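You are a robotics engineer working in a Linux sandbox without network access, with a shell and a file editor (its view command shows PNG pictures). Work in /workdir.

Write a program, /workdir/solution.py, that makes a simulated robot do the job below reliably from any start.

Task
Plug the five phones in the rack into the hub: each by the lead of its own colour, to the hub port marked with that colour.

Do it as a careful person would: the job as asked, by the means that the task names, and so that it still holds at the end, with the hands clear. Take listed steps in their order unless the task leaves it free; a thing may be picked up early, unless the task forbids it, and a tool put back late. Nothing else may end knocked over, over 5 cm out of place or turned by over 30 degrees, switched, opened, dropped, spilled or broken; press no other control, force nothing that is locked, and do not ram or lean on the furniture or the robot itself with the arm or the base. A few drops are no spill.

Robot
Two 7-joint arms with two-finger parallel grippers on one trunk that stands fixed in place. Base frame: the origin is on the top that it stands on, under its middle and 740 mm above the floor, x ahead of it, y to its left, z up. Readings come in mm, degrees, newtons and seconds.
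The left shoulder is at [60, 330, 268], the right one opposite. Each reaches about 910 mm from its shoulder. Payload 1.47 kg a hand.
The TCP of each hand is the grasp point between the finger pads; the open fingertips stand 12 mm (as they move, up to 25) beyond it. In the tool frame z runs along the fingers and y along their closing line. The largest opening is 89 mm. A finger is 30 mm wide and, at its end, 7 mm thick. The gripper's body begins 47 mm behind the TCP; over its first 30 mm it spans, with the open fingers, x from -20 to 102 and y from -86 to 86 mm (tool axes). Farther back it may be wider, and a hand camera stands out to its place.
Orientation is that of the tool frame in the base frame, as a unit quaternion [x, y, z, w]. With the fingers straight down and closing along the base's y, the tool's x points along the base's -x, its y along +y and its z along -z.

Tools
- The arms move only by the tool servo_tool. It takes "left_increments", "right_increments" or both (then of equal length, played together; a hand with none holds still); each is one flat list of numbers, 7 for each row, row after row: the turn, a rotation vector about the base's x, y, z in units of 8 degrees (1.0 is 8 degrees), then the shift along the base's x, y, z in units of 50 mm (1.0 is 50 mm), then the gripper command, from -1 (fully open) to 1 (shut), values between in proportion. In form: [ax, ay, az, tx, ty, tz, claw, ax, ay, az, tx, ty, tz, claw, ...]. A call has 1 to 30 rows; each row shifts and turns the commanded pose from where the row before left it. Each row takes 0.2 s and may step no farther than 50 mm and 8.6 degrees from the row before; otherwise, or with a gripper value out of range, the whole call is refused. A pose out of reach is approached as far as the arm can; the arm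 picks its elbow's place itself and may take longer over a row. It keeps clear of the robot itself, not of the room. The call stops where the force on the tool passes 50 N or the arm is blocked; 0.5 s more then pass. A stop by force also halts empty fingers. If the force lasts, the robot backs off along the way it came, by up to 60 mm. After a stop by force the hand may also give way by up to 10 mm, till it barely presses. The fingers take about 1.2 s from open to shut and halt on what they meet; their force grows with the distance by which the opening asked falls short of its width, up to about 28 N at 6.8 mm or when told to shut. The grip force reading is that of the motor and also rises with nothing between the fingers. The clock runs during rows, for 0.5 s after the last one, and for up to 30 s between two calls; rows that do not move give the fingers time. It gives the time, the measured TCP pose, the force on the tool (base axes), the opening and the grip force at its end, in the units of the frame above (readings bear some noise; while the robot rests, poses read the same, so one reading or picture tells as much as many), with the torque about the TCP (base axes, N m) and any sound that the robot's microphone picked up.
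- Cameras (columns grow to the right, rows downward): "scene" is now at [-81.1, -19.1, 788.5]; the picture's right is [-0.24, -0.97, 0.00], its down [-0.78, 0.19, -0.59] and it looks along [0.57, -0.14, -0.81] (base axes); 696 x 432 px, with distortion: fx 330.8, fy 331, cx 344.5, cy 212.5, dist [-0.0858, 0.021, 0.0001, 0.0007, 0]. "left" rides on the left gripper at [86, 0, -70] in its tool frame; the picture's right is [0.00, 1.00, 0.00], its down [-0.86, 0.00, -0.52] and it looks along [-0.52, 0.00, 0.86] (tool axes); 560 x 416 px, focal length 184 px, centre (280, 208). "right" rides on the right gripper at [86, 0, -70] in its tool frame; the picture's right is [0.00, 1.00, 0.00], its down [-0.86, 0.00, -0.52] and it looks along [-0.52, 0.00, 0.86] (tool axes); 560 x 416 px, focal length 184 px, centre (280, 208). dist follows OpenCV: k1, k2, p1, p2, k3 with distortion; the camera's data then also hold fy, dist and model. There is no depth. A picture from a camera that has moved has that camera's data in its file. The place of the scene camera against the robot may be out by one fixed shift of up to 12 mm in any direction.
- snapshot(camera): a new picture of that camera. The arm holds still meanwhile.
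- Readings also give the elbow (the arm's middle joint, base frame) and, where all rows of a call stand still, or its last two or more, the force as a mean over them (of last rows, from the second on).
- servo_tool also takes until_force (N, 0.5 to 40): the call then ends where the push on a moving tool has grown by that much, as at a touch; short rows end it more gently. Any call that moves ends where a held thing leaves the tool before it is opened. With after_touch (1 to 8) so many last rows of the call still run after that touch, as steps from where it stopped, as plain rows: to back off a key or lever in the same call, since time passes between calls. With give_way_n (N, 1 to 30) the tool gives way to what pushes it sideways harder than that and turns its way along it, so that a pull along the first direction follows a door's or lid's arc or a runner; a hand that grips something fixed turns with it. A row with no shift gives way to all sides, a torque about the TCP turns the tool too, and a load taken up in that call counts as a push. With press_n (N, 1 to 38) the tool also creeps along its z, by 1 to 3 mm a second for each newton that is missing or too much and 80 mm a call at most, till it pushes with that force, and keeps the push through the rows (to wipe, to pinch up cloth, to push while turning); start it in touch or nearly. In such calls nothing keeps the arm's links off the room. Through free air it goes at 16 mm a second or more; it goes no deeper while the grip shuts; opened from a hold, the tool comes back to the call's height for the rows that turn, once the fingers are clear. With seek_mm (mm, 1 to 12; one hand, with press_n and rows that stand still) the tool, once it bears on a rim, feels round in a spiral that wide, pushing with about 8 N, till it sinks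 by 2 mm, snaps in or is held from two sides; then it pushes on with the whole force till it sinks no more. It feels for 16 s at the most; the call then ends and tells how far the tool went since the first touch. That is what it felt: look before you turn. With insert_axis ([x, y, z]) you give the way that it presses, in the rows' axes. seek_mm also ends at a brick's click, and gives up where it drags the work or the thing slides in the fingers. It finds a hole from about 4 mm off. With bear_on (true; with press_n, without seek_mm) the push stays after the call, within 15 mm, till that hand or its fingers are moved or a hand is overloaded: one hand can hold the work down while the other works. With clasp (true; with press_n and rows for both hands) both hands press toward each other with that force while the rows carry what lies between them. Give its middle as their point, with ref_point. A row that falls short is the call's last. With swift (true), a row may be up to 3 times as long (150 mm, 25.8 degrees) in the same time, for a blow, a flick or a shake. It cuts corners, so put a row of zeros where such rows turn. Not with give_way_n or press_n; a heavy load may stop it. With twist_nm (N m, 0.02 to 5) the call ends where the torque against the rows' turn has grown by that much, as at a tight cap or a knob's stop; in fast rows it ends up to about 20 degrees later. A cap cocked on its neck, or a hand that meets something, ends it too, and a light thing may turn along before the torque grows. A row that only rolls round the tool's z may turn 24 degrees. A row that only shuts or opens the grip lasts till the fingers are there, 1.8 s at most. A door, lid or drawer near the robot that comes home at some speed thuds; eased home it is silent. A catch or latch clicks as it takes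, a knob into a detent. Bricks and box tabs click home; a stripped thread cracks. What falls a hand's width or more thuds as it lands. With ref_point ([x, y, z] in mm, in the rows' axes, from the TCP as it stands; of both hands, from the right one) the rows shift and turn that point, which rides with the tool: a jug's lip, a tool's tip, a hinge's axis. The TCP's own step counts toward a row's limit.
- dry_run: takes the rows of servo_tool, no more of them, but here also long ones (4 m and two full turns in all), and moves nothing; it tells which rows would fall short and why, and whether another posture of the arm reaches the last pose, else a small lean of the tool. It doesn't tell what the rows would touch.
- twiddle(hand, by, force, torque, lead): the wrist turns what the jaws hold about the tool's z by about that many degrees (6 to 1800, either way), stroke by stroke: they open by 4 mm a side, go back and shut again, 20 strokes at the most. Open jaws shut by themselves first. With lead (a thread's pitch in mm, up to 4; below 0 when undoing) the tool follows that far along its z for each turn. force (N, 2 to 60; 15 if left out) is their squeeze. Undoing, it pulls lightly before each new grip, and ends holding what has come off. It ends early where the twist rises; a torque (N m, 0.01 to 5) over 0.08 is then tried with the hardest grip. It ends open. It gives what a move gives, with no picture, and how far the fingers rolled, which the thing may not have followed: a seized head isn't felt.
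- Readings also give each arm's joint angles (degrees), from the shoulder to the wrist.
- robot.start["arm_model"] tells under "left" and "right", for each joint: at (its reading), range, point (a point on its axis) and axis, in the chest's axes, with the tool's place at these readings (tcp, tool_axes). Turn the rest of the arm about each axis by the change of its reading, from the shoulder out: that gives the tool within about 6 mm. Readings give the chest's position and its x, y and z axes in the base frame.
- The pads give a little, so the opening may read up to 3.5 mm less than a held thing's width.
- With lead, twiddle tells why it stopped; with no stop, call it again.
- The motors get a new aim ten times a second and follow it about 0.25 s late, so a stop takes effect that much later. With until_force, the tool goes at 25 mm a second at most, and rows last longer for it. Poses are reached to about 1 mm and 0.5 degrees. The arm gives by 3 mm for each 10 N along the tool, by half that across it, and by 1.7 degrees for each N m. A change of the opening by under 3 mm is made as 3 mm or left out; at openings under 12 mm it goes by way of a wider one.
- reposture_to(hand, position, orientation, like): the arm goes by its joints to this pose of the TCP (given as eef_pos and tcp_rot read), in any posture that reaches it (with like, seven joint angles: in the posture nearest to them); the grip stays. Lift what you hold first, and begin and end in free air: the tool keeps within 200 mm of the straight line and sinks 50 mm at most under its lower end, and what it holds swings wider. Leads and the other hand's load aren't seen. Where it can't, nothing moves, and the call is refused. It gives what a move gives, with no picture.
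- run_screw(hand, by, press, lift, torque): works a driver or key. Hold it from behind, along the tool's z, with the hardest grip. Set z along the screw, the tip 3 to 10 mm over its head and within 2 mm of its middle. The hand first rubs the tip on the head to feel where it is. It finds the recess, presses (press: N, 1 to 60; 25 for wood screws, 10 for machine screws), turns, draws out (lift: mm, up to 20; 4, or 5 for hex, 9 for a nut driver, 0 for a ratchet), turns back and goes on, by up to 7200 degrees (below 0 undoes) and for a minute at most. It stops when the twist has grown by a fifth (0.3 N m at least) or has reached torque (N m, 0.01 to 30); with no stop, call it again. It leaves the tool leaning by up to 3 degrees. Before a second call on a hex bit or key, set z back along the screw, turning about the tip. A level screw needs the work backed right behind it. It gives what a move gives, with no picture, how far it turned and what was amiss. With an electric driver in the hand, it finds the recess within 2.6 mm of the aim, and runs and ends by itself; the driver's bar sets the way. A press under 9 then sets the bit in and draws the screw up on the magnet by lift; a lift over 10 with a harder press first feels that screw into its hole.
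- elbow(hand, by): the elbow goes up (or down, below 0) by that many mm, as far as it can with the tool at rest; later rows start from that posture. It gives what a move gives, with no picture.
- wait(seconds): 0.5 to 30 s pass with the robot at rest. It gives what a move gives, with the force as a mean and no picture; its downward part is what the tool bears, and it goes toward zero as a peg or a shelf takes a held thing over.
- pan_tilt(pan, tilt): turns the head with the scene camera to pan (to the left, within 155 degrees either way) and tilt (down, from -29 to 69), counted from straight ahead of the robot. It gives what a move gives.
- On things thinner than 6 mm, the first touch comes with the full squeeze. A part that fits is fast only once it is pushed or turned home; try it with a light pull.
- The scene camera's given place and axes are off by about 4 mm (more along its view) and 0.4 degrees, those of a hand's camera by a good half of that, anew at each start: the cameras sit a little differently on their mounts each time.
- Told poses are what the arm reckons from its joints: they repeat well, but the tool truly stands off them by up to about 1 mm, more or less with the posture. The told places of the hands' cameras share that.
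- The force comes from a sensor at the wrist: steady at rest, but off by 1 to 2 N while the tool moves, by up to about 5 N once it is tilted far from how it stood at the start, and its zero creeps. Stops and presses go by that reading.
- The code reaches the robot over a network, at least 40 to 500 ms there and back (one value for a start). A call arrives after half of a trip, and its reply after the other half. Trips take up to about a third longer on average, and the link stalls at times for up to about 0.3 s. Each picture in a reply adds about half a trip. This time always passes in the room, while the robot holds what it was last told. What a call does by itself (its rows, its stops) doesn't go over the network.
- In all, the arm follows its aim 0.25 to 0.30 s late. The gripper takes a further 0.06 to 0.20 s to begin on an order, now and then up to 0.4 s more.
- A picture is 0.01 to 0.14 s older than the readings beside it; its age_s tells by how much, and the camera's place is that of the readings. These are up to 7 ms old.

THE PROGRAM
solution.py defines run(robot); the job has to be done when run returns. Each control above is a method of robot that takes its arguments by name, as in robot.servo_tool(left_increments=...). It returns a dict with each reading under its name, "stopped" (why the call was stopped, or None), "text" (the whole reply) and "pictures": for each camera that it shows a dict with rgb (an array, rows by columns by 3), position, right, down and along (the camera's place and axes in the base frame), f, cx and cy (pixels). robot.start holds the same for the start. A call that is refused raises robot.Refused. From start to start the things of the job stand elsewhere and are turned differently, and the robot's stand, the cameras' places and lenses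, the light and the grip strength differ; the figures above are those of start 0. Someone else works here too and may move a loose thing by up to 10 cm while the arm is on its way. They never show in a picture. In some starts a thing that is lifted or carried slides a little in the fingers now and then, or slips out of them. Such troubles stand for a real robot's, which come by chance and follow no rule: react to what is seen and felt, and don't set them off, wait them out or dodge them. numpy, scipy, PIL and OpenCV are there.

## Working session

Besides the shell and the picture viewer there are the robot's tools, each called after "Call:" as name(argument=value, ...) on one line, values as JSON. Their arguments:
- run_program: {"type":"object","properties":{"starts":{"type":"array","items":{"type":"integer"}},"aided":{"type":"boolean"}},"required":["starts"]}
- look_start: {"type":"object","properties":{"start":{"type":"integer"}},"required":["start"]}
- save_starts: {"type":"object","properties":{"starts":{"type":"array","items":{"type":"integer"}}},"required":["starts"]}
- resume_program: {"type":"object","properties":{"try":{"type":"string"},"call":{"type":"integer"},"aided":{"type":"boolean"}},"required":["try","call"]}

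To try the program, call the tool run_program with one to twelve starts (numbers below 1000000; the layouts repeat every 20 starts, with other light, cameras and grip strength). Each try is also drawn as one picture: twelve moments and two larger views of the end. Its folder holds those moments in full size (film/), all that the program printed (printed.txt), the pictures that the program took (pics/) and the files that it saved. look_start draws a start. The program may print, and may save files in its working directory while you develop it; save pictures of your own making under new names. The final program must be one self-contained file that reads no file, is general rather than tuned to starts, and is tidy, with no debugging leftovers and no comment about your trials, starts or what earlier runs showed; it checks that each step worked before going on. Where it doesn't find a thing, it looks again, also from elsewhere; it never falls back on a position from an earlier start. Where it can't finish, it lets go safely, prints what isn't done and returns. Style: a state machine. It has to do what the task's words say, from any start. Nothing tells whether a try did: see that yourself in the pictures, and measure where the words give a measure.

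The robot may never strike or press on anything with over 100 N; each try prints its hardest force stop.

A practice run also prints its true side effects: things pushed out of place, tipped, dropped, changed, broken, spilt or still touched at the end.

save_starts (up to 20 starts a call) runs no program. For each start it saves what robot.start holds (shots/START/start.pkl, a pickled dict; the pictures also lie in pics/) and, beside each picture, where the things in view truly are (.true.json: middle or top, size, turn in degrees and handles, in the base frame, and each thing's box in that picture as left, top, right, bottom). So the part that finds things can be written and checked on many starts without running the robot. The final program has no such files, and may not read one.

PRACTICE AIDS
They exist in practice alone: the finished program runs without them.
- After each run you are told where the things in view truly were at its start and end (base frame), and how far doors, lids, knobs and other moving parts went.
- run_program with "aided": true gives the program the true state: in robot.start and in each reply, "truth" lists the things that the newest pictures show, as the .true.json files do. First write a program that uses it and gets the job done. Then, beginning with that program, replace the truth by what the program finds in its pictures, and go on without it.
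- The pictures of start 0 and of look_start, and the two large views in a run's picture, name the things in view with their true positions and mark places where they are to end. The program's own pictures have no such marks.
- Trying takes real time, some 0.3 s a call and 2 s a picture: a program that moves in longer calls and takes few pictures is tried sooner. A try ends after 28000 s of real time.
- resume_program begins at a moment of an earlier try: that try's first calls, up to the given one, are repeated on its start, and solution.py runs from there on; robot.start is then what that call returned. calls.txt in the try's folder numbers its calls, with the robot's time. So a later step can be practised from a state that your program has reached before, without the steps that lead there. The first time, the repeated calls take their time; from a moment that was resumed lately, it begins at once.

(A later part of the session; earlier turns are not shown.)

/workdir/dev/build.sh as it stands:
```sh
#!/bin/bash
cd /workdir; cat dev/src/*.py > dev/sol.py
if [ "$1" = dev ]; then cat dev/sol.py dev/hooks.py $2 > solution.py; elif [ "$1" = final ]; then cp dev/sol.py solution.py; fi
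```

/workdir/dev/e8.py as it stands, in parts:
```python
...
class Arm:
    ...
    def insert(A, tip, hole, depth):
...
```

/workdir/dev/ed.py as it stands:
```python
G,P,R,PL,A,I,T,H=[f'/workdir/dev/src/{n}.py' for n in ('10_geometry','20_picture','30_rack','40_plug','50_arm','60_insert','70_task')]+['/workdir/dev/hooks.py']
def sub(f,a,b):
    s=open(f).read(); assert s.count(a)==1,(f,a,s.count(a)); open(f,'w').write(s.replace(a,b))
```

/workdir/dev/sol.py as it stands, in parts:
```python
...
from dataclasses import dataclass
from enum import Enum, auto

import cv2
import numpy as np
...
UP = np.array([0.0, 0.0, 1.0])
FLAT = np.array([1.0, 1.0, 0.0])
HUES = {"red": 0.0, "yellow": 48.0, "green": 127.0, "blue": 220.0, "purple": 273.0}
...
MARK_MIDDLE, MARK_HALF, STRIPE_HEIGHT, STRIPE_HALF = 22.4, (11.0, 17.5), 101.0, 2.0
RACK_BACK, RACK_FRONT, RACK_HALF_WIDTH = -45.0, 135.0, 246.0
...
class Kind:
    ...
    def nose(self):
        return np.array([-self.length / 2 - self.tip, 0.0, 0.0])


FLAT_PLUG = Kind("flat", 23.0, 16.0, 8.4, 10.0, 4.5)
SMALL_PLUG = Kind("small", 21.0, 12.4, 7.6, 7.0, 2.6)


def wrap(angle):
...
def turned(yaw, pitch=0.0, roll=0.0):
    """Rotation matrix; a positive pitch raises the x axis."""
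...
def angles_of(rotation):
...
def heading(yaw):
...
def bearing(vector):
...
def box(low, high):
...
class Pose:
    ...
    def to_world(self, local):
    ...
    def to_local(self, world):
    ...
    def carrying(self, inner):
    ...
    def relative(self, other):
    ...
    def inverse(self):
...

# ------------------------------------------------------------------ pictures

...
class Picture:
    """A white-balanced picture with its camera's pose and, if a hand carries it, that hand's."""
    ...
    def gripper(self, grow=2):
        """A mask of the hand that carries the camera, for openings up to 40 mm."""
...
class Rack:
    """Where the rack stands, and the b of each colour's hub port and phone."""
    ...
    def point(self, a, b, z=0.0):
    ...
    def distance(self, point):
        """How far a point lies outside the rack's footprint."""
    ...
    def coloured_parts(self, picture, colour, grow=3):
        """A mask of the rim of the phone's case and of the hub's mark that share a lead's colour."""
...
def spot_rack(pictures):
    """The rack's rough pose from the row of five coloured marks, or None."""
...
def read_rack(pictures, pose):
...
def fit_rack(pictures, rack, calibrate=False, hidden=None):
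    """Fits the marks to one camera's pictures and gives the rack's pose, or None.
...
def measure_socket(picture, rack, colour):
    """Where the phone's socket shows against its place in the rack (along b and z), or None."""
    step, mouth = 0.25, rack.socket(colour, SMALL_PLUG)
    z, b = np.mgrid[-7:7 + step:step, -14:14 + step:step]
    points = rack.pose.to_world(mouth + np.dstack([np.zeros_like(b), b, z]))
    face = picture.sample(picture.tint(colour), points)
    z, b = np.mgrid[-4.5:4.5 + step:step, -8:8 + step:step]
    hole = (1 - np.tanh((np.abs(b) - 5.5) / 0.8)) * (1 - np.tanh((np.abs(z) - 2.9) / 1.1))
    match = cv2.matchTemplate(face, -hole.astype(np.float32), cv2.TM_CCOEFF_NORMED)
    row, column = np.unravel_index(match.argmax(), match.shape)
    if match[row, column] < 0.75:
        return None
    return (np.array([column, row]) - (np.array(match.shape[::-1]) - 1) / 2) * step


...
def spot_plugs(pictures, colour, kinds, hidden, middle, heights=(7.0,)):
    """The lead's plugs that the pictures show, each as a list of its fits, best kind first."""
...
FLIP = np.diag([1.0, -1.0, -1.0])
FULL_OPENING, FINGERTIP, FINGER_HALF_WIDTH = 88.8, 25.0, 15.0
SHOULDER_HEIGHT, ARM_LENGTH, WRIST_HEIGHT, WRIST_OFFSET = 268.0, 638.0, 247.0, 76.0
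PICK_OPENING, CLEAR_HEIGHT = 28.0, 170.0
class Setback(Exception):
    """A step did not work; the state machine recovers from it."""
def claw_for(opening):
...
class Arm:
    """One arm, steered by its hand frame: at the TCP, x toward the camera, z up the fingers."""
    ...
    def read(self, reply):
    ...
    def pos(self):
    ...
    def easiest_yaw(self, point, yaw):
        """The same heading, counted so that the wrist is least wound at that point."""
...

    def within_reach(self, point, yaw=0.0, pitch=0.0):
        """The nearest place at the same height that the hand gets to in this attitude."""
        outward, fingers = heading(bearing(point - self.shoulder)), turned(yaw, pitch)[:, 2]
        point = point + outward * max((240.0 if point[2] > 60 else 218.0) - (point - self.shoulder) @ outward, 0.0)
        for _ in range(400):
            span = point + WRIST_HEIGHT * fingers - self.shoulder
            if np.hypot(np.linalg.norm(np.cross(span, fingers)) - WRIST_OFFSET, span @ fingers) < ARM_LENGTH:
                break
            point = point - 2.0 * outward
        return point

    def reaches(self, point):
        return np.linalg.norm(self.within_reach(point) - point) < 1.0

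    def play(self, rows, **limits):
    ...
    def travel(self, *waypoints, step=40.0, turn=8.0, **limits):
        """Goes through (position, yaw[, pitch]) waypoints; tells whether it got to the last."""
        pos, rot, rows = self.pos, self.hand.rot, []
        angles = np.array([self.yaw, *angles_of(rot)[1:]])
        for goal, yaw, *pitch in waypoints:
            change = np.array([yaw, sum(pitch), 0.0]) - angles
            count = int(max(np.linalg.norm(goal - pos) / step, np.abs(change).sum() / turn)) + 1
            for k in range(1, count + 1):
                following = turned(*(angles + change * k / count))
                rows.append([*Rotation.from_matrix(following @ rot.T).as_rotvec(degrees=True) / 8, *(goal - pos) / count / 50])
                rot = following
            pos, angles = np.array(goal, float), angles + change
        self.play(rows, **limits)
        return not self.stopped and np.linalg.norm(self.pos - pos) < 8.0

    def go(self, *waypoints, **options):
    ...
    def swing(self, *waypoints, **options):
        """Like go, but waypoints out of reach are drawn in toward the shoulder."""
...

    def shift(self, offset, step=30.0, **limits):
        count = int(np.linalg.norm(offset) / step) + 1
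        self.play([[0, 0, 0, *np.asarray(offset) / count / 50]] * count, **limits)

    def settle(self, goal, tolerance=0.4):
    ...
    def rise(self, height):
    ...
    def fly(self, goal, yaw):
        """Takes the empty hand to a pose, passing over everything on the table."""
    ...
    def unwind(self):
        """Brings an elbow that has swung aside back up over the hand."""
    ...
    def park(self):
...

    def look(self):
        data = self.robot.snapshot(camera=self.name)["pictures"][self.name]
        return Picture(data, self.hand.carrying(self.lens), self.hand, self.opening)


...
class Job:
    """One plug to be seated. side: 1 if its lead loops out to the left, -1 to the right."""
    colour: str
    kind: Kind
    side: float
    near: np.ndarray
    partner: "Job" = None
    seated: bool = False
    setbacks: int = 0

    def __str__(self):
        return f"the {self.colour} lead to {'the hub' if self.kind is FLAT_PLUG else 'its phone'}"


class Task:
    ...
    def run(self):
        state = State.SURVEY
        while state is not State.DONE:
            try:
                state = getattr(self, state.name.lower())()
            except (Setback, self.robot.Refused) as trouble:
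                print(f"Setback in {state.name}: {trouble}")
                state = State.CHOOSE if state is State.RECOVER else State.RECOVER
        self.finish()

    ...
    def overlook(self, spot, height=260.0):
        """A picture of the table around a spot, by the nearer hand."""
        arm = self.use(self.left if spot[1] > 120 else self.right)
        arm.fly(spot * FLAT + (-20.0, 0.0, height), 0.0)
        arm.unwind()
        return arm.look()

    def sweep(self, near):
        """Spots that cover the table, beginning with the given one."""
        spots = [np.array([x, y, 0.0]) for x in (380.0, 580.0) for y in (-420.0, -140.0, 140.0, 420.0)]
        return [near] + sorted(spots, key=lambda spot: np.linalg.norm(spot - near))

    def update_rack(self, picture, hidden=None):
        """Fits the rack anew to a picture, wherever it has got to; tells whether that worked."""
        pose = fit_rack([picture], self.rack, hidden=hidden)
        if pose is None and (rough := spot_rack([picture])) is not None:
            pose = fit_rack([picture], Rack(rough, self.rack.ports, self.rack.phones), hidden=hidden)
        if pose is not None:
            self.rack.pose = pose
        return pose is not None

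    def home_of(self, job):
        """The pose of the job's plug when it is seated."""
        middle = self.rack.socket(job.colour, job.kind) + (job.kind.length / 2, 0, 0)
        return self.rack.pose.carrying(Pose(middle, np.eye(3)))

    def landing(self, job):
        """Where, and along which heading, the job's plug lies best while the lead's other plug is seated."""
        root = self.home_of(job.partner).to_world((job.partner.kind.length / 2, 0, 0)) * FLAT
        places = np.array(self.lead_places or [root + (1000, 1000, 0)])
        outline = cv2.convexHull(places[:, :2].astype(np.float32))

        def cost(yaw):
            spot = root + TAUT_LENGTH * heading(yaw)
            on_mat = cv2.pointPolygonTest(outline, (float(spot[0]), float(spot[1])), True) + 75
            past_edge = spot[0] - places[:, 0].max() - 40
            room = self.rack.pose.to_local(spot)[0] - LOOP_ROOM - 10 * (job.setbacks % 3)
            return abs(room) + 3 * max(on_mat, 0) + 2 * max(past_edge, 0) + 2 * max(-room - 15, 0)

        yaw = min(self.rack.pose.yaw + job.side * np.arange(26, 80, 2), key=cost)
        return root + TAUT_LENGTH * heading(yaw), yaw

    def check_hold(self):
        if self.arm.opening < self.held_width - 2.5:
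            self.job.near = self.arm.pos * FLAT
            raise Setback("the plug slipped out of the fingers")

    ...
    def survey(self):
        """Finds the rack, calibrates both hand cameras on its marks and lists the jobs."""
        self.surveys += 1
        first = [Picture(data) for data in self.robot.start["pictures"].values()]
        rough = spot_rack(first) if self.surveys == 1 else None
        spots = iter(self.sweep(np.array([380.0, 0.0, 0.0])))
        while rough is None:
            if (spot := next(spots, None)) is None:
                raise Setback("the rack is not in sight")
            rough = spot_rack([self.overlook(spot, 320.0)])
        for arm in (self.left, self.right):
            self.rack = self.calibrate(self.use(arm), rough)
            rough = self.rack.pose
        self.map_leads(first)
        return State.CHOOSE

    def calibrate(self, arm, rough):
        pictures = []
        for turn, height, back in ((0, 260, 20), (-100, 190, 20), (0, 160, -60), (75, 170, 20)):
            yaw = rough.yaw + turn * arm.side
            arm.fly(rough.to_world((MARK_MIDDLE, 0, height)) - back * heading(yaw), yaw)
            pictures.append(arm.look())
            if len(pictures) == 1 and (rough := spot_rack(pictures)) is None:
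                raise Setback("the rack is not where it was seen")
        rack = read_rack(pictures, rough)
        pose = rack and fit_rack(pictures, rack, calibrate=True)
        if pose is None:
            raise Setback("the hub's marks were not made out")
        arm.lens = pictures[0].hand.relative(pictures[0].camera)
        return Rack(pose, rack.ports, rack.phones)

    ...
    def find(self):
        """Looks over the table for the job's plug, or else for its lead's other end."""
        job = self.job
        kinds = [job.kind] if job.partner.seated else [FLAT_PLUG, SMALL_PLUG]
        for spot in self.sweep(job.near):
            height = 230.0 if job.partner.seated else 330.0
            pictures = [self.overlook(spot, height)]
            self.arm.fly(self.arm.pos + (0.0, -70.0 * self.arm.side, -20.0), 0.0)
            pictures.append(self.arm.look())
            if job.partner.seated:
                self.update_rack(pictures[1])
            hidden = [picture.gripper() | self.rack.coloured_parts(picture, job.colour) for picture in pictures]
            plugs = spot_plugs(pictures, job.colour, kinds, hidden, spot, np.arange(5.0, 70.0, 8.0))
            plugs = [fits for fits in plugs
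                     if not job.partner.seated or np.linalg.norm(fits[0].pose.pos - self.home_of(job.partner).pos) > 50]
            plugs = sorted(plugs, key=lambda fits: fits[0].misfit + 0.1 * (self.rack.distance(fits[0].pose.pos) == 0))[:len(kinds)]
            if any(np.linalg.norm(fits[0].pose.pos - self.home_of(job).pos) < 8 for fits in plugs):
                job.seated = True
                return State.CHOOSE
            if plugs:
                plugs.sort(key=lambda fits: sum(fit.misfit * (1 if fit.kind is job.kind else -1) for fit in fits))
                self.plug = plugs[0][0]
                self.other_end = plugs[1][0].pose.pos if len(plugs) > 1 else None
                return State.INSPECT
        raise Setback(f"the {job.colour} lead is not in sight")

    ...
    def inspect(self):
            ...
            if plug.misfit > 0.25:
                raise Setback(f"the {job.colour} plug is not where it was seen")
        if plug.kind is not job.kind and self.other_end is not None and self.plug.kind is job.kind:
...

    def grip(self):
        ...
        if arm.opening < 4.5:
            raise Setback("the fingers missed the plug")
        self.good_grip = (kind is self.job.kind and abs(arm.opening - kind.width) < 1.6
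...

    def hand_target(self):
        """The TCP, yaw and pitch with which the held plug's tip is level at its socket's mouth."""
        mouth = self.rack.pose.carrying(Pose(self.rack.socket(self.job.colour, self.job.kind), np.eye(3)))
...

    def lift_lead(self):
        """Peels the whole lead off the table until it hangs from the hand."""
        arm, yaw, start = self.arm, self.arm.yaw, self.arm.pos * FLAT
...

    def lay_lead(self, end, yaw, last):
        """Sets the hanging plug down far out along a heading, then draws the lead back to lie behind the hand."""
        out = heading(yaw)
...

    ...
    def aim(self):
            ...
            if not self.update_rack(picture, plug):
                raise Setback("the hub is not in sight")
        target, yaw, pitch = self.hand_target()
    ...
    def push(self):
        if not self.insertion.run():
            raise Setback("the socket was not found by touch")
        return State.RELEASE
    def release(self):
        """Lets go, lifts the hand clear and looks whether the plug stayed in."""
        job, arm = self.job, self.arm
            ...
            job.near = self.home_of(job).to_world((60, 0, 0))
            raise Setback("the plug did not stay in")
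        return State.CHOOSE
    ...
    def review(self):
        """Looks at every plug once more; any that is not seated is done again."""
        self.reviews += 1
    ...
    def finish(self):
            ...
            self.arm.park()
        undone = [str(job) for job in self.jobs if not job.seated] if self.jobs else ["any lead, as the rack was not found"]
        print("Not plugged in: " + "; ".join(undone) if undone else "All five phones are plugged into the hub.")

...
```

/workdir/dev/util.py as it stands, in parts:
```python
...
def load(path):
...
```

```bash
cd /workdir
cp -r dev/src dev/src_014
python - <<'E'
import sys; sys.path.insert(0,'dev')
from ed import *
sub(A,'''    def within_reach(self, point, yaw=0.0, pitch=0.0):
        """The nearest place at the same height that the hand gets to in this attitude."""
        outward, fingers = heading(bearing(point - self.shoulder)), turned(yaw, pitch)[:, 2]''','''    def within_reach(self, point, yaw=0.0, pitch=0.0, roll=0.0):
        """The nearest place at the same height that the hand gets to in this attitude."""
        outward, fingers = heading(bearing(point - self.shoulder)), turned(yaw, pitch, roll)[:, 2]''')
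sub(A,'''    def reaches(self, point):
        return np.linalg.norm(self.within_reach(point) - point) < 1.0
''','''    def reaches(self, point, *attitude):
        return np.linalg.norm(self.within_reach(point, *attitude) - point) < 1.0

    def lowest(self):
        """The height of the fingertips' lowest corner."""
        half = np.array([FINGER_HALF_WIDTH, self.opening / 2 + FINGER_THICKNESS, 0.0])
        return self.hand.to_world(box(-half, half) - FINGERTIP * UP)[:, 2].min()
''')
sub(A,"FULL_OPENING, FINGERTIP, FINGER_HALF_WIDTH = 88.8, 25.0, 15.0","FULL_OPENING, FINGERTIP, FINGER_HALF_WIDTH, FINGER_THICKNESS = 88.8, 25.0, 15.0, 7.0")
sub(A,'''(position, yaw[, pitch]) waypoints''','''(position, yaw[, pitch[, roll]]) waypoints''')
sub(A,'''        for goal, yaw, *pitch in waypoints:
            change = np.array([yaw, sum(pitch), 0.0]) - angles''','''        for goal, *attitude in waypoints:
            change = np.array([*attitude, 0.0, 0.0][:3]) - angles''')
sub(A,'''    def look(self):''','''    def pause(self, seconds):
        self.read(self.robot.wait(seconds=seconds))

    def look(self):''')
E
cat > dev/src/60_insert.py <<'E'
# ----------------------------------------------------------------- inserting

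TOUCH_FORCE, PROBE_FORCE, HARDEST_PUSH = 2.5, 11.0, 30.0


class Insertion:
    """Feels for a socket with the held plug, likeliest spot first, and pushes the plug home."""

    def __init__(self, arm, kind, axes, target, attitude, doubt):
        """target: the TCP with the plug's tip at the mouth; doubt: how unsure that is along b and z."""
        self.arm, self.kind, self.axes, self.target, self.attitude = arm, kind, axes, target, attitude
        self.z, self.b = np.mgrid[-7:7.1:0.25, -5:5.1:0.25]
        self.belief = (1 + ((self.b / doubt[0]) ** 2 + (self.z / doubt[1]) ** 2) / 4) ** -3.0
        self.face, self.touch, self.sunk = None, None, 0.0

    def place(self):
        return (self.arm.pos - self.target) @ self.axes

    def likeliest(self):
        gain = cv2.GaussianBlur(cv2.blur(self.belief, (7, 7)), (0, 0), 1.5)
        spot = np.unravel_index(gain.argmax(), gain.shape)
        return np.array([0.0, self.b[spot], self.z[spot]])

    def press(self, force_limit):
        """Pushes on, giving way sideways, and harder the deeper the tip sinks; tells whether it clicked.

        The arm is left unloaded.
        """
        arm, self.touch, self.sunk = self.arm, None, 0.0
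        rest, aim, step = arm.force, arm.pos, np.array([-4.0, 0.0, 0.0])
        for _ in range(30):
            arm.shift(self.axes @ step, step=2.1)
            aim, force, place = aim + self.axes @ step, (arm.force - rest) @ self.axes, self.place()
            if self.touch is None and force[0] > TOUCH_FORCE:
                self.touch = place
                face = place[0] if self.face is None else max(self.face, place[0])
            if self.touch is not None:
                self.sunk = face - place[0] - 0.05 * force[0]
            too_hard = force[0] > min(force_limit + 5.0 * self.sunk, HARDEST_PUSH)
            if "snap" in arm.heard or arm.stopped or too_hard or place[0] < -self.kind.tip - 7:
                break
            step = np.array([-1.8, 0.3 * force[1], 0.3 * force[2]])
        clicked = "snap" in arm.heard
        if not arm.stopped:
            arm.shift(arm.pos - aim, step=4)
        return clicked or "snap" in arm.heard

    def probe(self, spot, force_limit):
        """Tries one spot, and learns from a miss."""
        arm = self.arm
        standoff = 4.0 if self.face is None else self.face + 3.0
        start = self.target + self.axes @ (spot + (standoff, 0.0, -0.4))
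        arm.go((start, *self.attitude), step=5)
        arm.settle(start)
        if self.press(force_limit):
            return True
        arm.shift(self.axes[:, 0] * (standoff - 1.0 - self.place()[0]), step=4)
        if self.touch is None or self.sunk > self.kind.tip - 3:
            raise Setback("the plug went in without clicking home")
        self.face = self.touch[0]
        self.belief[(np.abs(self.b - self.touch[1]) < 0.9) & (np.abs(self.z - self.touch[2]) < 0.9)] *= 0.12
        return False

    def search(self):
        return any(self.probe(self.likeliest(), PROBE_FORCE + 0.4 * count) for count in range(14))


E
cat > dev/src/70_task.py <<'E'
# ------------------------------------------------------------- state machine

LOOP_ROOM, TAUT_LENGTH, GRIP_MARGIN = 195.0, 225.0, 4.0
HANGING_HEIGHT, SPARE_LANE = 385.0, -135.0
MOST_SETBACKS = 7


class State(Enum):
    SURVEY = auto()
    CHOOSE = auto()
    FIND = auto()
    INSPECT = auto()
    GRIP = auto()
    CARRY = auto()
    AIM = auto()
    PUSH = auto()
    PUSH_ON = auto()
    RELEASE = auto()
    PUT_DOWN = auto()
    RECOVER = auto()
    REVIEW = auto()
    DONE = auto()


@dataclass(eq=False)
class Job:
    """One plug to be seated. side: 1 if its lead loops out to the left, -1 to the right."""
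    colour: str
    kind: Kind
    side: float
    near: np.ndarray
    partner: "Job" = None
    seated: bool = False
    setbacks: int = 0

    @property
    def tethered(self):
        return self.partner.seated

    @property
    def loose_kinds(self):
        return [self.kind] if self.tethered else [FLAT_PLUG, SMALL_PLUG]

    def __str__(self):
        return f"the {self.colour} lead to {'the hub' if self.kind is FLAT_PLUG else 'its phone'}"


@dataclass
class Hold:
    """The plug in the fingers: its pose in hand axes, the opening, and how unsure its height is."""
    pose: Pose
    opening: float
    doubt: float
    fit_to_plug_in: bool


class Task:
    def __init__(self, robot):
        self.robot = robot
        self.left, self.right = Arm(robot, "left"), Arm(robot, "right")
        self.arm = self.left
        self.rack = self.job = None
        self.jobs, self.lead_places = [], []
        self.plug = self.other_end = self.hold = self.insertion = None
        self.surveys = self.reviews = 0

    def run(self):
        state = State.SURVEY
        while state is not State.DONE:
            try:
                state = getattr(self, state.name.lower())()
            except (Setback, self.robot.Refused) as trouble:
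                print(f"Setback in {state.name}: {trouble}")
                state = State.CHOOSE if state is State.RECOVER else State.RECOVER
        self.finish()

    # places

    def home_of(self, job):
        """The pose of the job's plug when it is seated."""
        middle = self.rack.socket(job.colour, job.kind) + (job.kind.length / 2, 0, 0)
        return self.rack.pose.carrying(Pose(middle, np.eye(3)))

    def root_of(self, job):
        """The spot on the table under the cable's root when the job's plug is seated."""
        return self.home_of(job).to_world((job.kind.length / 2, 0, 0)) * FLAT

    def hand_target(self):
        """The TCP, yaw and pitch with which the held plug's tip is level at its socket's mouth."""
        mouth = self.rack.pose.carrying(Pose(self.rack.socket(self.job.colour, self.job.kind), np.eye(3)))
        hand = mouth.carrying(Pose(self.hold.pose.to_world(self.job.kind.nose), self.hold.pose.rot).inverse())
        return hand.pos, hand.yaw, hand.pitch

    def landing(self, job):
        """Where, and along which heading, the job's plug lies best while the lead's other plug is seated.

        That is clear of the finished loops, off the mat, and no farther out than the leads lay.
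        """
        root = self.root_of(job.partner)
        places = np.array(self.lead_places or [root + (1000, 1000, 0)])
        outline = cv2.convexHull(places[:, :2].astype(np.float32))

        def cost(yaw):
            spot = root + TAUT_LENGTH * heading(yaw)
            on_mat = cv2.pointPolygonTest(outline, (float(spot[0]), float(spot[1])), True) + 75
            past_edge = spot[0] - places[:, 0].max() - 35
            room = self.rack.pose.to_local(spot)[0] - LOOP_ROOM - 25 * (job.setbacks % 3)
            return abs(room) + 3 * max(on_mat, 0) + 4 * max(past_edge, 0) + 4 * max(-room - 15, 0) * (job.setbacks == 0)

        yaw = min(self.rack.pose.yaw + job.side * np.arange(20, 80, 2), key=cost)
        return root + TAUT_LENGTH * heading(yaw), yaw

    # looking

    def use(self, arm):
        if arm is not self.arm:
            self.arm.park()
            self.arm = arm
        return arm

    def overlook(self, spot, height):
        """A picture of the table around a spot, by the nearer hand."""
        arm = self.use(self.left if spot[1] > 120 else self.right)
        arm.fly(spot * FLAT + (0.4 * (height - 280), 0.0, height), 0.0)
        arm.unwind()
        return arm.look()

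    def sweep(self, near):
        """Spots that cover the table, beginning with the given one."""
        spots = [np.array([x, y, 0.0]) for x in (280.0, 560.0) for y in (-420.0, -140.0, 140.0, 420.0)]
        return [near] + sorted(spots, key=lambda spot: np.linalg.norm(spot - near))

    def masked(self, picture, colour):
        return picture.gripper() | self.rack.coloured_parts(picture, colour)

    def update_rack(self, picture, hidden=None):
        """Fits the rack anew to a picture, wherever it has got to; tells whether that worked."""
        pose = fit_rack([picture], self.rack, hidden=hidden)
        if pose is None and (rough := spot_rack([picture])) is not None:
            pose = fit_rack([picture], Rack(rough, self.rack.ports, self.rack.phones), hidden=hidden)
        if pose is not None:
            self.rack.pose = pose
        return pose is not None

    def calibrate(self, arm, rough):
        """Views the hub's marks from four poses, which fixes both the rack and the hand's camera."""
        pictures = []
        for turn, height, back in ((0, 260, 20), (-100, 190, 20), (0, 160, -60), (75, 170, 20)):
            yaw = rough.yaw + turn * arm.side
            arm.fly(rough.to_world((MARK_MIDDLE, 0, height)) - back * heading(yaw), yaw)
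            pictures.append(arm.look())
            if len(pictures) == 1 and (rough := spot_rack(pictures)) is None:
                raise Setback("the rack is not where it was seen")
        rack = read_rack(pictures, rough)
        pose = rack and fit_rack(pictures, rack, calibrate=True)
        if pose is None:
            raise Setback("the hub's marks were not made out")
        arm.lens = pictures[0].hand.relative(pictures[0].camera)
        return Rack(pose, rack.ports, rack.phones)

    def lead_ends(self, picture, colour, middle):
        """The places of both plugs of a lead that lies stretched out, or nothing."""
        plugs = spot_plugs([picture], colour, [SMALL_PLUG], [self.masked(picture, colour)], middle)
        places = [fits[0].pose.pos for fits in plugs if self.rack.distance(fits[0].pose.pos) > 20]
        return next((pair for pair in combinations(places, 2) if 240 < np.linalg.norm(pair[0] - pair[1]) < 310), ())

    def list_jobs(self):
        """Maps the leads and orders the work from the rack's middle outward, so that loose ends land clear."""
        middle, picture = self.rack.point(80, -RACK_HALF_WIDTH - 130), Picture(self.robot.start["pictures"]["scene"])
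        for height in (360.0, 330.0):
            glimpsed = [place for colour in HUES for place in self.lead_ends(picture, colour, middle)]
            middle = np.mean(glimpsed, axis=0) if glimpsed else middle
            picture = self.overlook(middle, height)
            ends = {colour: self.lead_ends(picture, colour, middle) for colour in HUES}
            if all(ends.values()):
                break
        for colour, b in sorted(self.rack.phones.items(), key=lambda item: (item[1] < 0, abs(item[1]))):
            self.lead_places += ends[colour]
            offset = b - self.rack.ports[colour]
            side = 1.0 if (offset if abs(offset) > 30 else b) > 0 else -1.0
            flat = Job(colour, FLAT_PLUG, side, np.mean(ends[colour] or [middle], axis=0))
            flat.partner = Job(colour, SMALL_PLUG, side, flat.near, flat)
            self.jobs += [flat, flat.partner]

    def plugs_around(self, spot):
        """The loose plugs of the job's lead in two views of a spot, the likeliest to be the job's own first."""
        job = self.job
        pictures = [self.overlook(spot, 230.0 if job.tethered else 330.0)]
        self.arm.fly(self.arm.pos + (0.0, -70.0 * self.arm.side, -20.0), 0.0)
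        pictures.append(self.arm.look())
        if job.tethered:
            self.update_rack(pictures[1])
        hidden = [self.masked(picture, job.colour) for picture in pictures]
        plugs = spot_plugs(pictures, job.colour, job.loose_kinds, hidden, spot, np.arange(5.0, 115.0, 8.0))
        if job.tethered:
            plugs = [fits for fits in plugs if np.linalg.norm(fits[0].pose.pos - self.home_of(job.partner).pos) > 50]
        plugs.sort(key=lambda fits: fits[0].misfit + 0.1 * (self.rack.distance(fits[0].pose.pos) == 0))
        plugs = plugs[:len(job.loose_kinds)]
        plugs.sort(key=lambda fits: sum(fit.misfit * (1 if fit.kind is job.kind else -1) for fit in fits))
        return [fits[0] for fits in plugs]

    def arm_for(self, plug):
        """The arm that reaches the plug and, if it can, the socket too."""
        job = self.job
        socket = self.home_of(job).to_world((35, 0, FINGERTIP))
        arms = [self.left, self.right] if job.tethered and job.side > 0 else [self.right, self.left]
        return max(arms, key=lambda arm: (arm.reaches(plug.pose.to_world((8, 0, 20))), arm.reaches(socket)))

    def measure(self, plug):
        """Fits a plug to three close views; the hand ends just above the grip."""
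        job, arm = self.job, self.use(self.arm_for(plug))
        if job.tethered:
            usual = self.rack.pose.yaw - 100 * job.side
            yaw = usual + wrap(plug.pose.yaw - usual)
        else:
            yaw = arm.easiest_yaw(plug.pose.pos, plug.pose.yaw)
        pictures, hidden = [], []
        for view, offset in enumerate(((-45, 50, 85), (-45, -50, 85), (6, 0, 45))):
            if view == 2:
                yaw += wrap(plug.pose.yaw - yaw)
            goal = arm.within_reach(plug.pose.pos + turned(yaw) @ offset)
            if self.rack.distance(goal) < 25:
                goal[2] = max(goal[2], CLEAR_HEIGHT if self.rack.pose.to_local(goal)[0] < 100 else 115.0)
            if view == 0:
                arm.fly(goal, yaw)
            else:
                arm.go((goal * FLAT + max(goal[2], arm.pos[2]) * UP, yaw), step=25)
                arm.lower((goal, yaw))
            pictures.append(arm.look())
            hidden.append(self.masked(pictures[-1], job.colour))
            spread = (10, 10, 10, 30, 30, 30) if view else (10, 10, 3, 30, 10, 10)
            plug = min((fit_plug(pictures, job.colour, kind, plug.pose, spread, hidden) for kind in job.loose_kinds),
                       key=lambda fit: fit.misfit)
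            if plug.misfit > 0.25:
                raise Setback(f"the {job.colour} plug is not where it was seen")
        return plug

    def shows_seated(self, job, picture):
        home = self.home_of(job)
        hidden = [picture.gripper() | self.rack.coloured_parts(picture, job.colour, 0)]
        seen = fit_plug([picture], job.colour, job.kind, home, (5, 2, 0, 0, 0, 0), hidden)
        return seen.misfit < 0.3 and np.abs(home.to_local(seen.pose.pos)).max() < 4.0

    def confirm_seat(self, job):
        """Looks at the job's socket from above, and from either side if the plug does not show in it."""
        for aside in (0.0, 50.0, -50.0):
            self.arm.fly(self.home_of(job).to_world((-62, aside, 0)) * FLAT + CLEAR_HEIGHT * UP, self.rack.pose.yaw)
            picture = self.arm.look()
            if aside:
                self.update_rack(picture)
            if self.shows_seated(job, picture):
                return True
        job.seated, job.near = False, self.home_of(job).to_world((60, 0, 0))
        return False

    # handling

    def check_hold(self):
        if self.arm.opening < self.hold.opening - 2.5:
            self.job.near = self.arm.pos * FLAT
            raise Setback("the plug slipped out of the fingers")

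    def lift_lead(self, **guard):
        """Peels the whole lead off the table until it hangs from the hand."""
        arm, yaw, start = self.arm, self.arm.yaw, self.arm.pos * FLAT
        run = self.other_end.pose.pos * FLAT - start if self.other_end else 150 * heading(yaw)
        straight = bearing(start - arm.shoulder)
        easier = straight + np.clip(yaw - straight, -135, 135)
        arm.swing((start + 0.1 * run + max(110, arm.pos[2]) * UP, easier), (start + 0.4 * run + 220 * UP, easier),
                  (start + 0.6 * run + HANGING_HEIGHT * UP, easier, 15), step=25, **guard)
        self.check_hold()

    def lay_lead(self, end, yaw, last):
        """Sets the hanging plug down far out along a heading, then draws the lead back to lie behind the hand."""
        arm, out = self.arm, heading(yaw)
        arm.swing((end + 130 * out + HANGING_HEIGHT * UP, yaw, 20), step=30)
        arm.swing((end + 165 * out + 320 * UP, yaw, 30), step=15)
        arm.pause(1.5)
        self.check_hold()
        arm.swing((end + 165 * out + 262 * UP, yaw, 30), (end + 115 * out + 235 * UP, yaw, 20),
                  (end + 55 * out + 195 * UP, (2 * yaw + last[1]) / 3, 8), last, step=15, turn=5)

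    def let_go(self):
        """Opens the hand, after setting down what it holds, and lifts it clear."""
        arm, holding = self.arm, self.hold and self.arm.opening > 1.5
        self.hold = None
        if holding:
            arm.shift(min(-3 - arm.lowest(), 0) * UP, step=4, until_force=4)
        arm.grip(PICK_OPENING)
        arm.rise(CLEAR_HEIGHT)

    # states

    def survey(self):
        """Finds the rack, calibrates both hand cameras on its marks and lists the jobs."""
        self.surveys += 1
        first = [Picture(data) for data in self.robot.start["pictures"].values()]
        rough = spot_rack(first) if self.surveys == 1 else None
        spots = iter(self.sweep(np.array([380.0, 0.0, 0.0])))
        while rough is None:
            if (spot := next(spots, None)) is None:
                raise Setback("the rack is not in sight")
            rough = spot_rack([self.overlook(spot, 320.0)])
        for arm in (self.left, self.right):
            self.rack = self.calibrate(self.use(arm), rough)
            rough = self.rack.pose
        self.list_jobs()
        return State.CHOOSE

    def choose(self):
        if not self.jobs:
            return State.SURVEY if self.surveys < 4 else State.DONE
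        self.job = next((job for job in self.jobs if not job.seated and job.setbacks < MOST_SETBACKS
                         and (job.kind is FLAT_PLUG or job.tethered)), None)
        return State.FIND if self.job else State.REVIEW

    def find(self):
        """Looks over the table for the job's plug, or else for its lead's other end."""
        for spot in self.sweep(self.job.near):
            plugs = self.plugs_around(spot)
            if 0 < len(plugs) < len(self.job.loose_kinds):
                plugs = max(plugs, self.plugs_around(plugs[0].pose.to_world((120, 0, 0))), key=len)
            if plugs:
                self.plug, self.other_end = (*plugs, None)[:2]
                self.job.near = np.mean([plug.pose.pos for plug in plugs], axis=0)
                return State.INSPECT
        raise Setback(f"the {self.job.colour} lead is not in sight")

    def inspect(self):
        """Measures the plug to be gripped. A lead that keeps giving trouble is taken by its other end."""
        if self.other_end and self.job.setbacks % 3 == 2:
            self.plug, self.other_end = self.measure(self.other_end), self.plug
            return State.GRIP
        self.plug = self.measure(self.plug)
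        if self.other_end and self.plug.kind is not self.job.kind:
            self.plug, self.other_end = self.measure(self.other_end), self.plug
        return State.GRIP

    def grip(self):
        """Leans the hand as the plug leans, feels down to what it lies on and shuts the fingers on its body."""
        job, arm, plug, kind = self.job, self.arm, self.plug.pose, self.plug.kind
        yaw, pitch, roll = angles_of(plug.rot)
        yaw = arm.yaw + wrap(yaw - arm.yaw)
        roll = np.sign(roll) * np.clip(abs(roll) - 7, 0, 20) * (abs(roll) < 40)
        attitude = (yaw, np.clip(pitch - 2, 0, 22), roll)
        if not arm.reaches(plug.pos + 40 * UP, *attitude):
            attitude = (yaw, 0.0, 0.0)
        axes = turned(*attitude)
        above = plug.pos + axes @ (FINGER_HALF_WIDTH + GRIP_MARGIN - kind.length / 2, 0, FINGERTIP + 11)
        arm.go((above * FLAT + arm.pos[2] * UP, *attitude), step=10)
        arm.lower((above, *attitude))
        arm.settle(above, 0.7)
        arm.shift(-20 * axes[:, 2], step=2.5, until_force=3)
        floor = arm.lowest() if arm.stopped else -np.inf
        arm.shift(0.5 * UP)
        arm.grip(0)
        if arm.opening < 4.5:
            raise Setback("the fingers missed the plug")
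        pose = Pose(arm.hand.to_local(plug.pos) * (1, 0, 1), turned(0, pitch - arm.hand.pitch))
        error = floor + kind.resting_tip_height(pitch, roll) - plug.to_world(kind.nose)[2]
        resting = abs(error) < 2.5
        pose.pos[2] += error if resting else 0.0
        square = abs(arm.opening - kind.width) < 1.3 and abs(pose.pitch) < 15 and pose.pos[2] > 1 - FINGERTIP
        self.hold = Hold(pose, arm.opening, 0.9 if resting else 1.5, square and kind is job.kind)
        out, *aside = self.home_of(job).to_local(plug.pos)
        if out < kind.tip and np.linalg.norm(aside) < 4:
            return State.PUSH_ON
        arm.go((arm.pos + 20 * UP, yaw), step=10)
        self.check_hold()
        target, *attitude = self.hand_target()
        if self.hold.fit_to_plug_in and arm.reaches(target + 8 * self.rack.pose.rot[:, 0], *attitude):
            return State.CARRY
        job.setbacks += 1
        return State.PUT_DOWN

    def carry(self):
        """Brings the plug before its socket; a phone is come at from the side, which brushes cables away."""
        job, arm, axes = self.job, self.arm, self.rack.pose.rot
        target, yaw, pitch = self.hand_target()
        if job.tethered:
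            arm.swing((arm.pos * FLAT + max(target[2] + 25, arm.pos[2]) * UP, arm.yaw),
                      (target + axes @ (55, 40 * job.side, 35), yaw), (target + axes @ (14, -35, 35), yaw, pitch),
                      (target + axes @ (14, -35, 0), yaw, pitch), (target + axes @ (14, 0, 0), yaw, pitch),
                      step=12, turn=6)
        else:
            job.partner.near, direction = self.landing(job.partner)
            self.lift_lead()
            self.lay_lead(target * FLAT + axes @ (12, 0, 0), direction, (target + axes @ (25, 0, 55), yaw))
        self.check_hold()
        return State.AIM

    def aim(self):
        """Measures the socket once more from right in front of it."""
        job, arm, rack = self.job, self.arm, self.rack
        if job.kind is FLAT_PLUG:
            picture = arm.look()
            plug = picture.outline(arm.hand.carrying(self.hold.pose).to_world(box((-25, -9, -6), (40, 9, 6))), 2)
            if not self.update_rack(picture, plug):
                raise Setback("the hub is not in sight")
        target, *attitude = self.hand_target()
        arm.swing((target + 20 * rack.pose.rot[:, 0], *attitude), step=10, turn=5)
        self.check_hold()
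        aside = 0.0 if job.kind is FLAT_PLUG else measure_socket(arm.look(), rack, job.colour)
        self.insertion = Insertion(arm, job.kind, rack.pose.rot, target + (aside or 0.0) * rack.pose.rot[:, 1],
                                   attitude, (2.0 if aside is None else 0.7, self.hold.doubt))
        return State.PUSH

    def push(self):
        if not self.insertion.search():
            self.arm.shift(12 * self.rack.pose.rot[:, 0], step=6)
            raise Setback("the socket was not found by touch")
        return State.RELEASE

    def push_on(self):
        """Pushes home a plug that was found standing in its socket."""
        target, *attitude = self.hand_target()
        Insertion(self.arm, self.job.kind, self.rack.pose.rot, target, attitude, (1.0, 1.0)).press(22.0)
        self.job.setbacks += 1
        return State.RELEASE

    def release(self):
        """Lets go, lifts the hand clear and looks whether the plug stayed in."""
        job, arm = self.job, self.arm
        job.seated, self.hold = True, None
        arm.grip(job.kind.width + 12)
        arm.travel((arm.pos + 40 * UP, arm.yaw, arm.hand.pitch), step=20)
        arm.claw = claw_for(PICK_OPENING)
        if not self.confirm_seat(job):
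            raise Setback("the plug did not stay in")
        return State.CHOOSE

    def put_down(self):
        """Lays the held plug on free table with its cable drawn straight, so that it falls flat for a fresh grip."""
        job, arm, rack = self.job, self.arm, self.rack
        self.hold.fit_to_plug_in = False
        if job.tethered:
            job.near, _ = self.landing(job)
            yaw, ahead = rack.pose.yaw - 172 * job.side, self.root_of(job.partner) + TAUT_LENGTH * rack.pose.rot[:, 0]
            arm.swing((arm.pos * FLAT + max(arm.pos[2], 110) * UP, arm.yaw), (ahead + 110 * UP, yaw),
                      (job.near + 95 * UP, yaw), step=12, turn=6)
        else:
            end = rack.point(SPARE_LANE, 120 * arm.side - rack.pose.pos[1])
            yaw = rack.pose.yaw - 90 * arm.side
            self.lift_lead(until_force=4)
            job.near = end + 140 * heading(yaw)
            self.lay_lead(end + 15 * heading(yaw), yaw, (end + 90 * UP, yaw))
        self.let_go()
        return State.CHOOSE

    def recover(self):
        if self.job:
            self.job.setbacks += 1
        if self.hold and self.hold.fit_to_plug_in and self.arm.opening > 4.5:
            self.arm.shift(10 * self.arm.hand.rot[:, 0], step=6)
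            return State.PUT_DOWN
        self.let_go()
        return State.CHOOSE

    def review(self):
        """Looks at every plug once more; any that is not seated is done again."""
        self.reviews += 1
        for b in (-130.0, 0.0, 130.0) if self.reviews < 4 else ():
            arm = self.use(self.left if b >= 0 else self.right)
            arm.fly(self.rack.point(40, b, 190), self.rack.pose.yaw)
            picture = arm.look()
            self.update_rack(picture)
            for job in self.jobs:
                in_view = abs(self.rack.socket(job.colour, job.kind)[1] - b) < 65
                if job.seated and in_view and not self.shows_seated(job, picture) and not self.confirm_seat(job):
                    job.setbacks += 1
                    return State.CHOOSE
        return State.DONE

    def finish(self):
        with suppress(Setback, self.robot.Refused):
            self.arm.park()
        undone = [str(job) for job in self.jobs if not job.seated] if self.jobs else ["any lead, as the rack was not found"]
        print("Not plugged in: " + "; ".join(undone) if undone else "All five phones are plugged into the hub.")


def run(robot):
    Task(robot).run()
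E
python - <<'E'
import sys; sys.path.insert(0,'dev')
from ed import *
sub(G,"from enum import Enum, auto\n","from enum import Enum, auto\nfrom itertools import combinations\n")
sub(G,'''        return np.array([-self.length / 2 - self.tip, 0.0, 0.0])
''','''        return np.array([-self.length / 2 - self.tip, 0.0, 0.0])

    def resting_tip_height(self, pitch, roll):
        """How high the middle of the tip is when the plug rests on its front edge."""
        pitch, roll = np.abs(np.sin(np.radians([pitch, roll])))
        return max(self.height / 2 + self.width / 2 * roll - self.tip * pitch, self.tip_height / 2)
''')
sub(A,'''    def shift(self, offset''','''    def lower(self, waypoint):
        """Goes down gently to a pose, stopping at whatever is in the way."""
        if self.pos[2] - waypoint[0][2] > 2:
            self.go(waypoint, step=5, until_force=10)

    def shift(self, offset''')
sub(R,'''    """Where the phone's socket shows against its place in the rack (along b and z), or None."""''','''    """How far along b the phone's socket shows from its place in the rack, or None."""''')
sub(R,'''    return (np.array([column, row]) - (np.array(match.shape[::-1]) - 1) / 2) * step''','''    return (column - (match.shape[1] - 1) / 2) * step''')
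E
cat > dev/hooks.py <<'E'


# ======================= dev hooks =======================
import time as _time, traceback as _tb, pickle as _pk, sys as _sys
np.set_printoptions(precision=1, suppress=True, linewidth=250)
class _Spy:
    def __init__(s, robot):
        s.r = robot; s.start = robot.start; s.Refused = robot.Refused; s.T = {t['name']: t for t in robot.start.get('truth', [])}; s.t = 0; s.n = 0; s.fresh = {}; s.last = None
    def __getattr__(s, k):
        f = getattr(s.r, k)
        def g(**kw):
            r = f(**kw); s.n += 1; s.t = r.get('t', s.t)
            if k != 'snapshot': s.last = r
            if r.get('truth') and k == 'snapshot':
                s.fresh = {t['name']: t for t in r['truth']}; s.T.update(s.fresh)
            if r.get('stopped') and ('as was asked' not in r['stopped'] or kw.get('until_force') == 10): LOG('  STOP', r['stopped'][:200])
            if r.get('heard') and r['heard'] != 'snap': LOG('  HEARD', r['heard'])
            return r
        return g
_LOG = []; _S = None; _REC = []; _TR = []
def LOG(*a):
    _LOG.append(f'[{_S.n} {_S.t:.0f}s] ' + ' '.join(str(x) for x in a)); open('log.txt', 'a').write(_LOG[-1] + '\n')
def _true(colour, kind):
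    t = _S.fresh.get(f'{colour} {kind.name} plug')
    if not t: return None
    R = turned(t['yaw'] - 90, 90 - t['tilt']); return Pose(np.array(t['centre']) + R[:, 0] * kind.tip / 2, R)
def _ps(p): return 'None' if p is None else f'{p.pos} {angles_of(p.rot).round().astype(int)}'
def _wrap(cls, name, after=None, before=None):
    f = getattr(cls, name)
    def g(self, *a, **k):
        if before: before(self, *a)
        r = f(self, *a, **k)
        if after: after(self, r, *a)
        return r
    setattr(cls, name, g)
def look_at_hold(s):
    s.arm.look(); t = _true(s.job.colour, s.plug.kind); LOG('   inhand', _ps(s.hold.pose), 'true', _ps(t and s.arm.hand.relative(t)), s.arm.opening)
_wrap(Task, 'grip', lambda s, r: (LOG('   held', _ps(s.hold.pose), s.arm.opening, s.hold.fit_to_plug_in, s.hold.doubt), look_at_hold(s)))
_wrap(Task, 'aim', lambda s, r: look_at_hold(s))
for _st in State:
    if _st is not State.DONE and _st is not State.CHOOSE:
        _wrap(Task, _st.name.lower(), before=lambda s, _st=_st: LOG(_st.name, s.job.colour + ' ' + s.job.kind.name if s.job else '', s.arm.name[0], s.arm.pos, s.arm.joints.round().astype(int)))
def _seen(s, r):
    t = _true(s.job.colour, s.plug.kind); LOG('   plug', s.plug.kind.name, _ps(s.plug.pose), f'{s.plug.misfit:.2f}', 'true', _ps(t), 'other', s.other_end and _ps(s.other_end.pose))
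_wrap(Task, 'find', _seen); _wrap(Task, 'inspect', _seen)
_wrap(Task, 'calibrate', lambda s, r, arm, rough: LOG('   rack', _ps(r.pose), f'{r.pose.yaw:.2f}', arm.lens.pos, _S.T.get('flashing hub', {}).get('centre')))
_wrap(Task, 'list_jobs', lambda s, r: LOG('   leads', len(s.lead_places), [j.colour for j in s.jobs[::2]]))
_wrap(Task, 'update_rack', lambda s, r, *a: LOG('   rack', r, s.rack.pose.pos[:2], f'{s.rack.pose.yaw:.2f}'))
_wrap(Task, 'landing', lambda s, r, j: LOG('   landing', s.rack.pose.to_local(r[0]), r[1]))
_fp = fit_plug
def fit_plug(*a, **k):
    global _LAST
    _LAST = _fp(*a, **k); return _LAST
_wrap(Task, 'shows_seated', lambda s, r, j, p: LOG('   seated?', j.colour, j.kind.name, r, s.home_of(j).to_local(_LAST.pose.pos), f'{_LAST.misfit:.2f}', 'true', _ps((t := _true(j.colour, j.kind)) and s.home_of(j).relative(t))))
_ms = measure_socket
def measure_socket(p, rack, c):
    r = _ms(p, rack, c); LOG('   socket', r); return r
_pr = Insertion.press
def _press(s, lim):
    tr = []; pl = s.place; arm = s.arm; f0 = arm.force; m0 = np.array(_S.last[arm.name + '_moment']); want = turned(*s.attitude); p0 = pl()
    def place():
        p = pl(); tr.append(np.r_[p, (arm.force - f0) @ s.axes, (np.array(_S.last[arm.name + '_moment']) - m0) @ s.axes, Rotation.from_matrix(arm.hand.rot @ want.T).as_rotvec(degrees=True) @ s.axes, arm.opening]); return p
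    s.place = place
    try: r = None; r = _pr(s, lim); return r
    finally:
        del s.place; c = [x for x in tr if x[3] > 2.5] or tr
        if c: LOG('   probe', p0[1:], r, 'touch', c[0][:3], 'end', c[-1][:3], 'rest', (arm.force - f0) @ s.axes, 'F', ' '.join(f'{x[0]:.1f}:{x[3]:.0f}' for x in tr))
        _TR.append(dict(n=_S.n, job=(_TASK.job.colour, _TASK.job.kind.name), ok=r, tr=np.array(tr), nose=want @ _TASK.hold.pose.to_world(s.kind.nose) @ s.axes))
        arm.probes = getattr(arm, 'probes', 0) + 1
Insertion.press = _press
_look = Arm.look
def _look2(s):
    p = _look(s); P = lambda q: (q.pos, q.rot)
    names = []; f = _sys._getframe(1)
    while f and len(names) < 6: names.append(f.f_code.co_name); f = f.f_back
    j = _TASK.job; h = _TASK.hold
    _REC.append(dict(n=_S.n, arm=s.name, hand=P(p.hand), camera=P(p.camera), opening=p.opening, truth=dict(_S.fresh), where=[x for x in names if x not in ('g', '<lambda>')],
                     job=j and (j.colour, j.kind.name), held=h and (_TASK.plug.kind.name, P(h.pose)), rack=_TASK.rack and (P(_TASK.rack.pose), _TASK.rack.ports, _TASK.rack.phones)))
    return p
Arm.look = _look2
class _Abort(Exception): pass
_SET = [0]; _MAXSET = 7
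def _count(s):
    _SET[0] += 1
    if _SET[0] > _MAXSET: s.arm.look(); raise _Abort()
_wrap(Task, 'recover', before=_count)
_wrap(Task, 'put_down', before=_count)
_print = print
def print(*a):
    _print(*a); LOG('  PRINT', *a)
def run(robot):
    global _S, _TASK
    _S = _Spy(robot); task = _TASK = Task(_S); t0 = _time.time(); c0 = _time.process_time()
    try: task.run()
    except _Abort: print('aborted')
    except Exception: print(_tb.format_exc())
    _pk.dump(_REC, open('looks.pkl', 'wb')); _pk.dump(_TR, open('presses.pkl', 'wb'))
    print('real', int(_time.time() - t0), 'cpu', int(_time.process_time() - c0), 'sim', int(_S.t), 'calls', _S.n, 'probes', getattr(task.left, 'probes', 0) + getattr(task.right, 'probes', 0))
E
bash dev/build.sh dev; python -m pyflakes dev/sol.py 2>&1 | head; python -c "import solution"; ls start0/pics; python - <<'E'
import pickle; s=pickle.load(open('/workdir/shots/3/start.pkl','rb')); print(list(s['pictures']))
E
```

```text
python3.13: No module named pyflakes
000_left.json
000_left.png
000_right.json
000_right.png
000_scene.json
000_scene.png
['scene', 'right', 'left']
```

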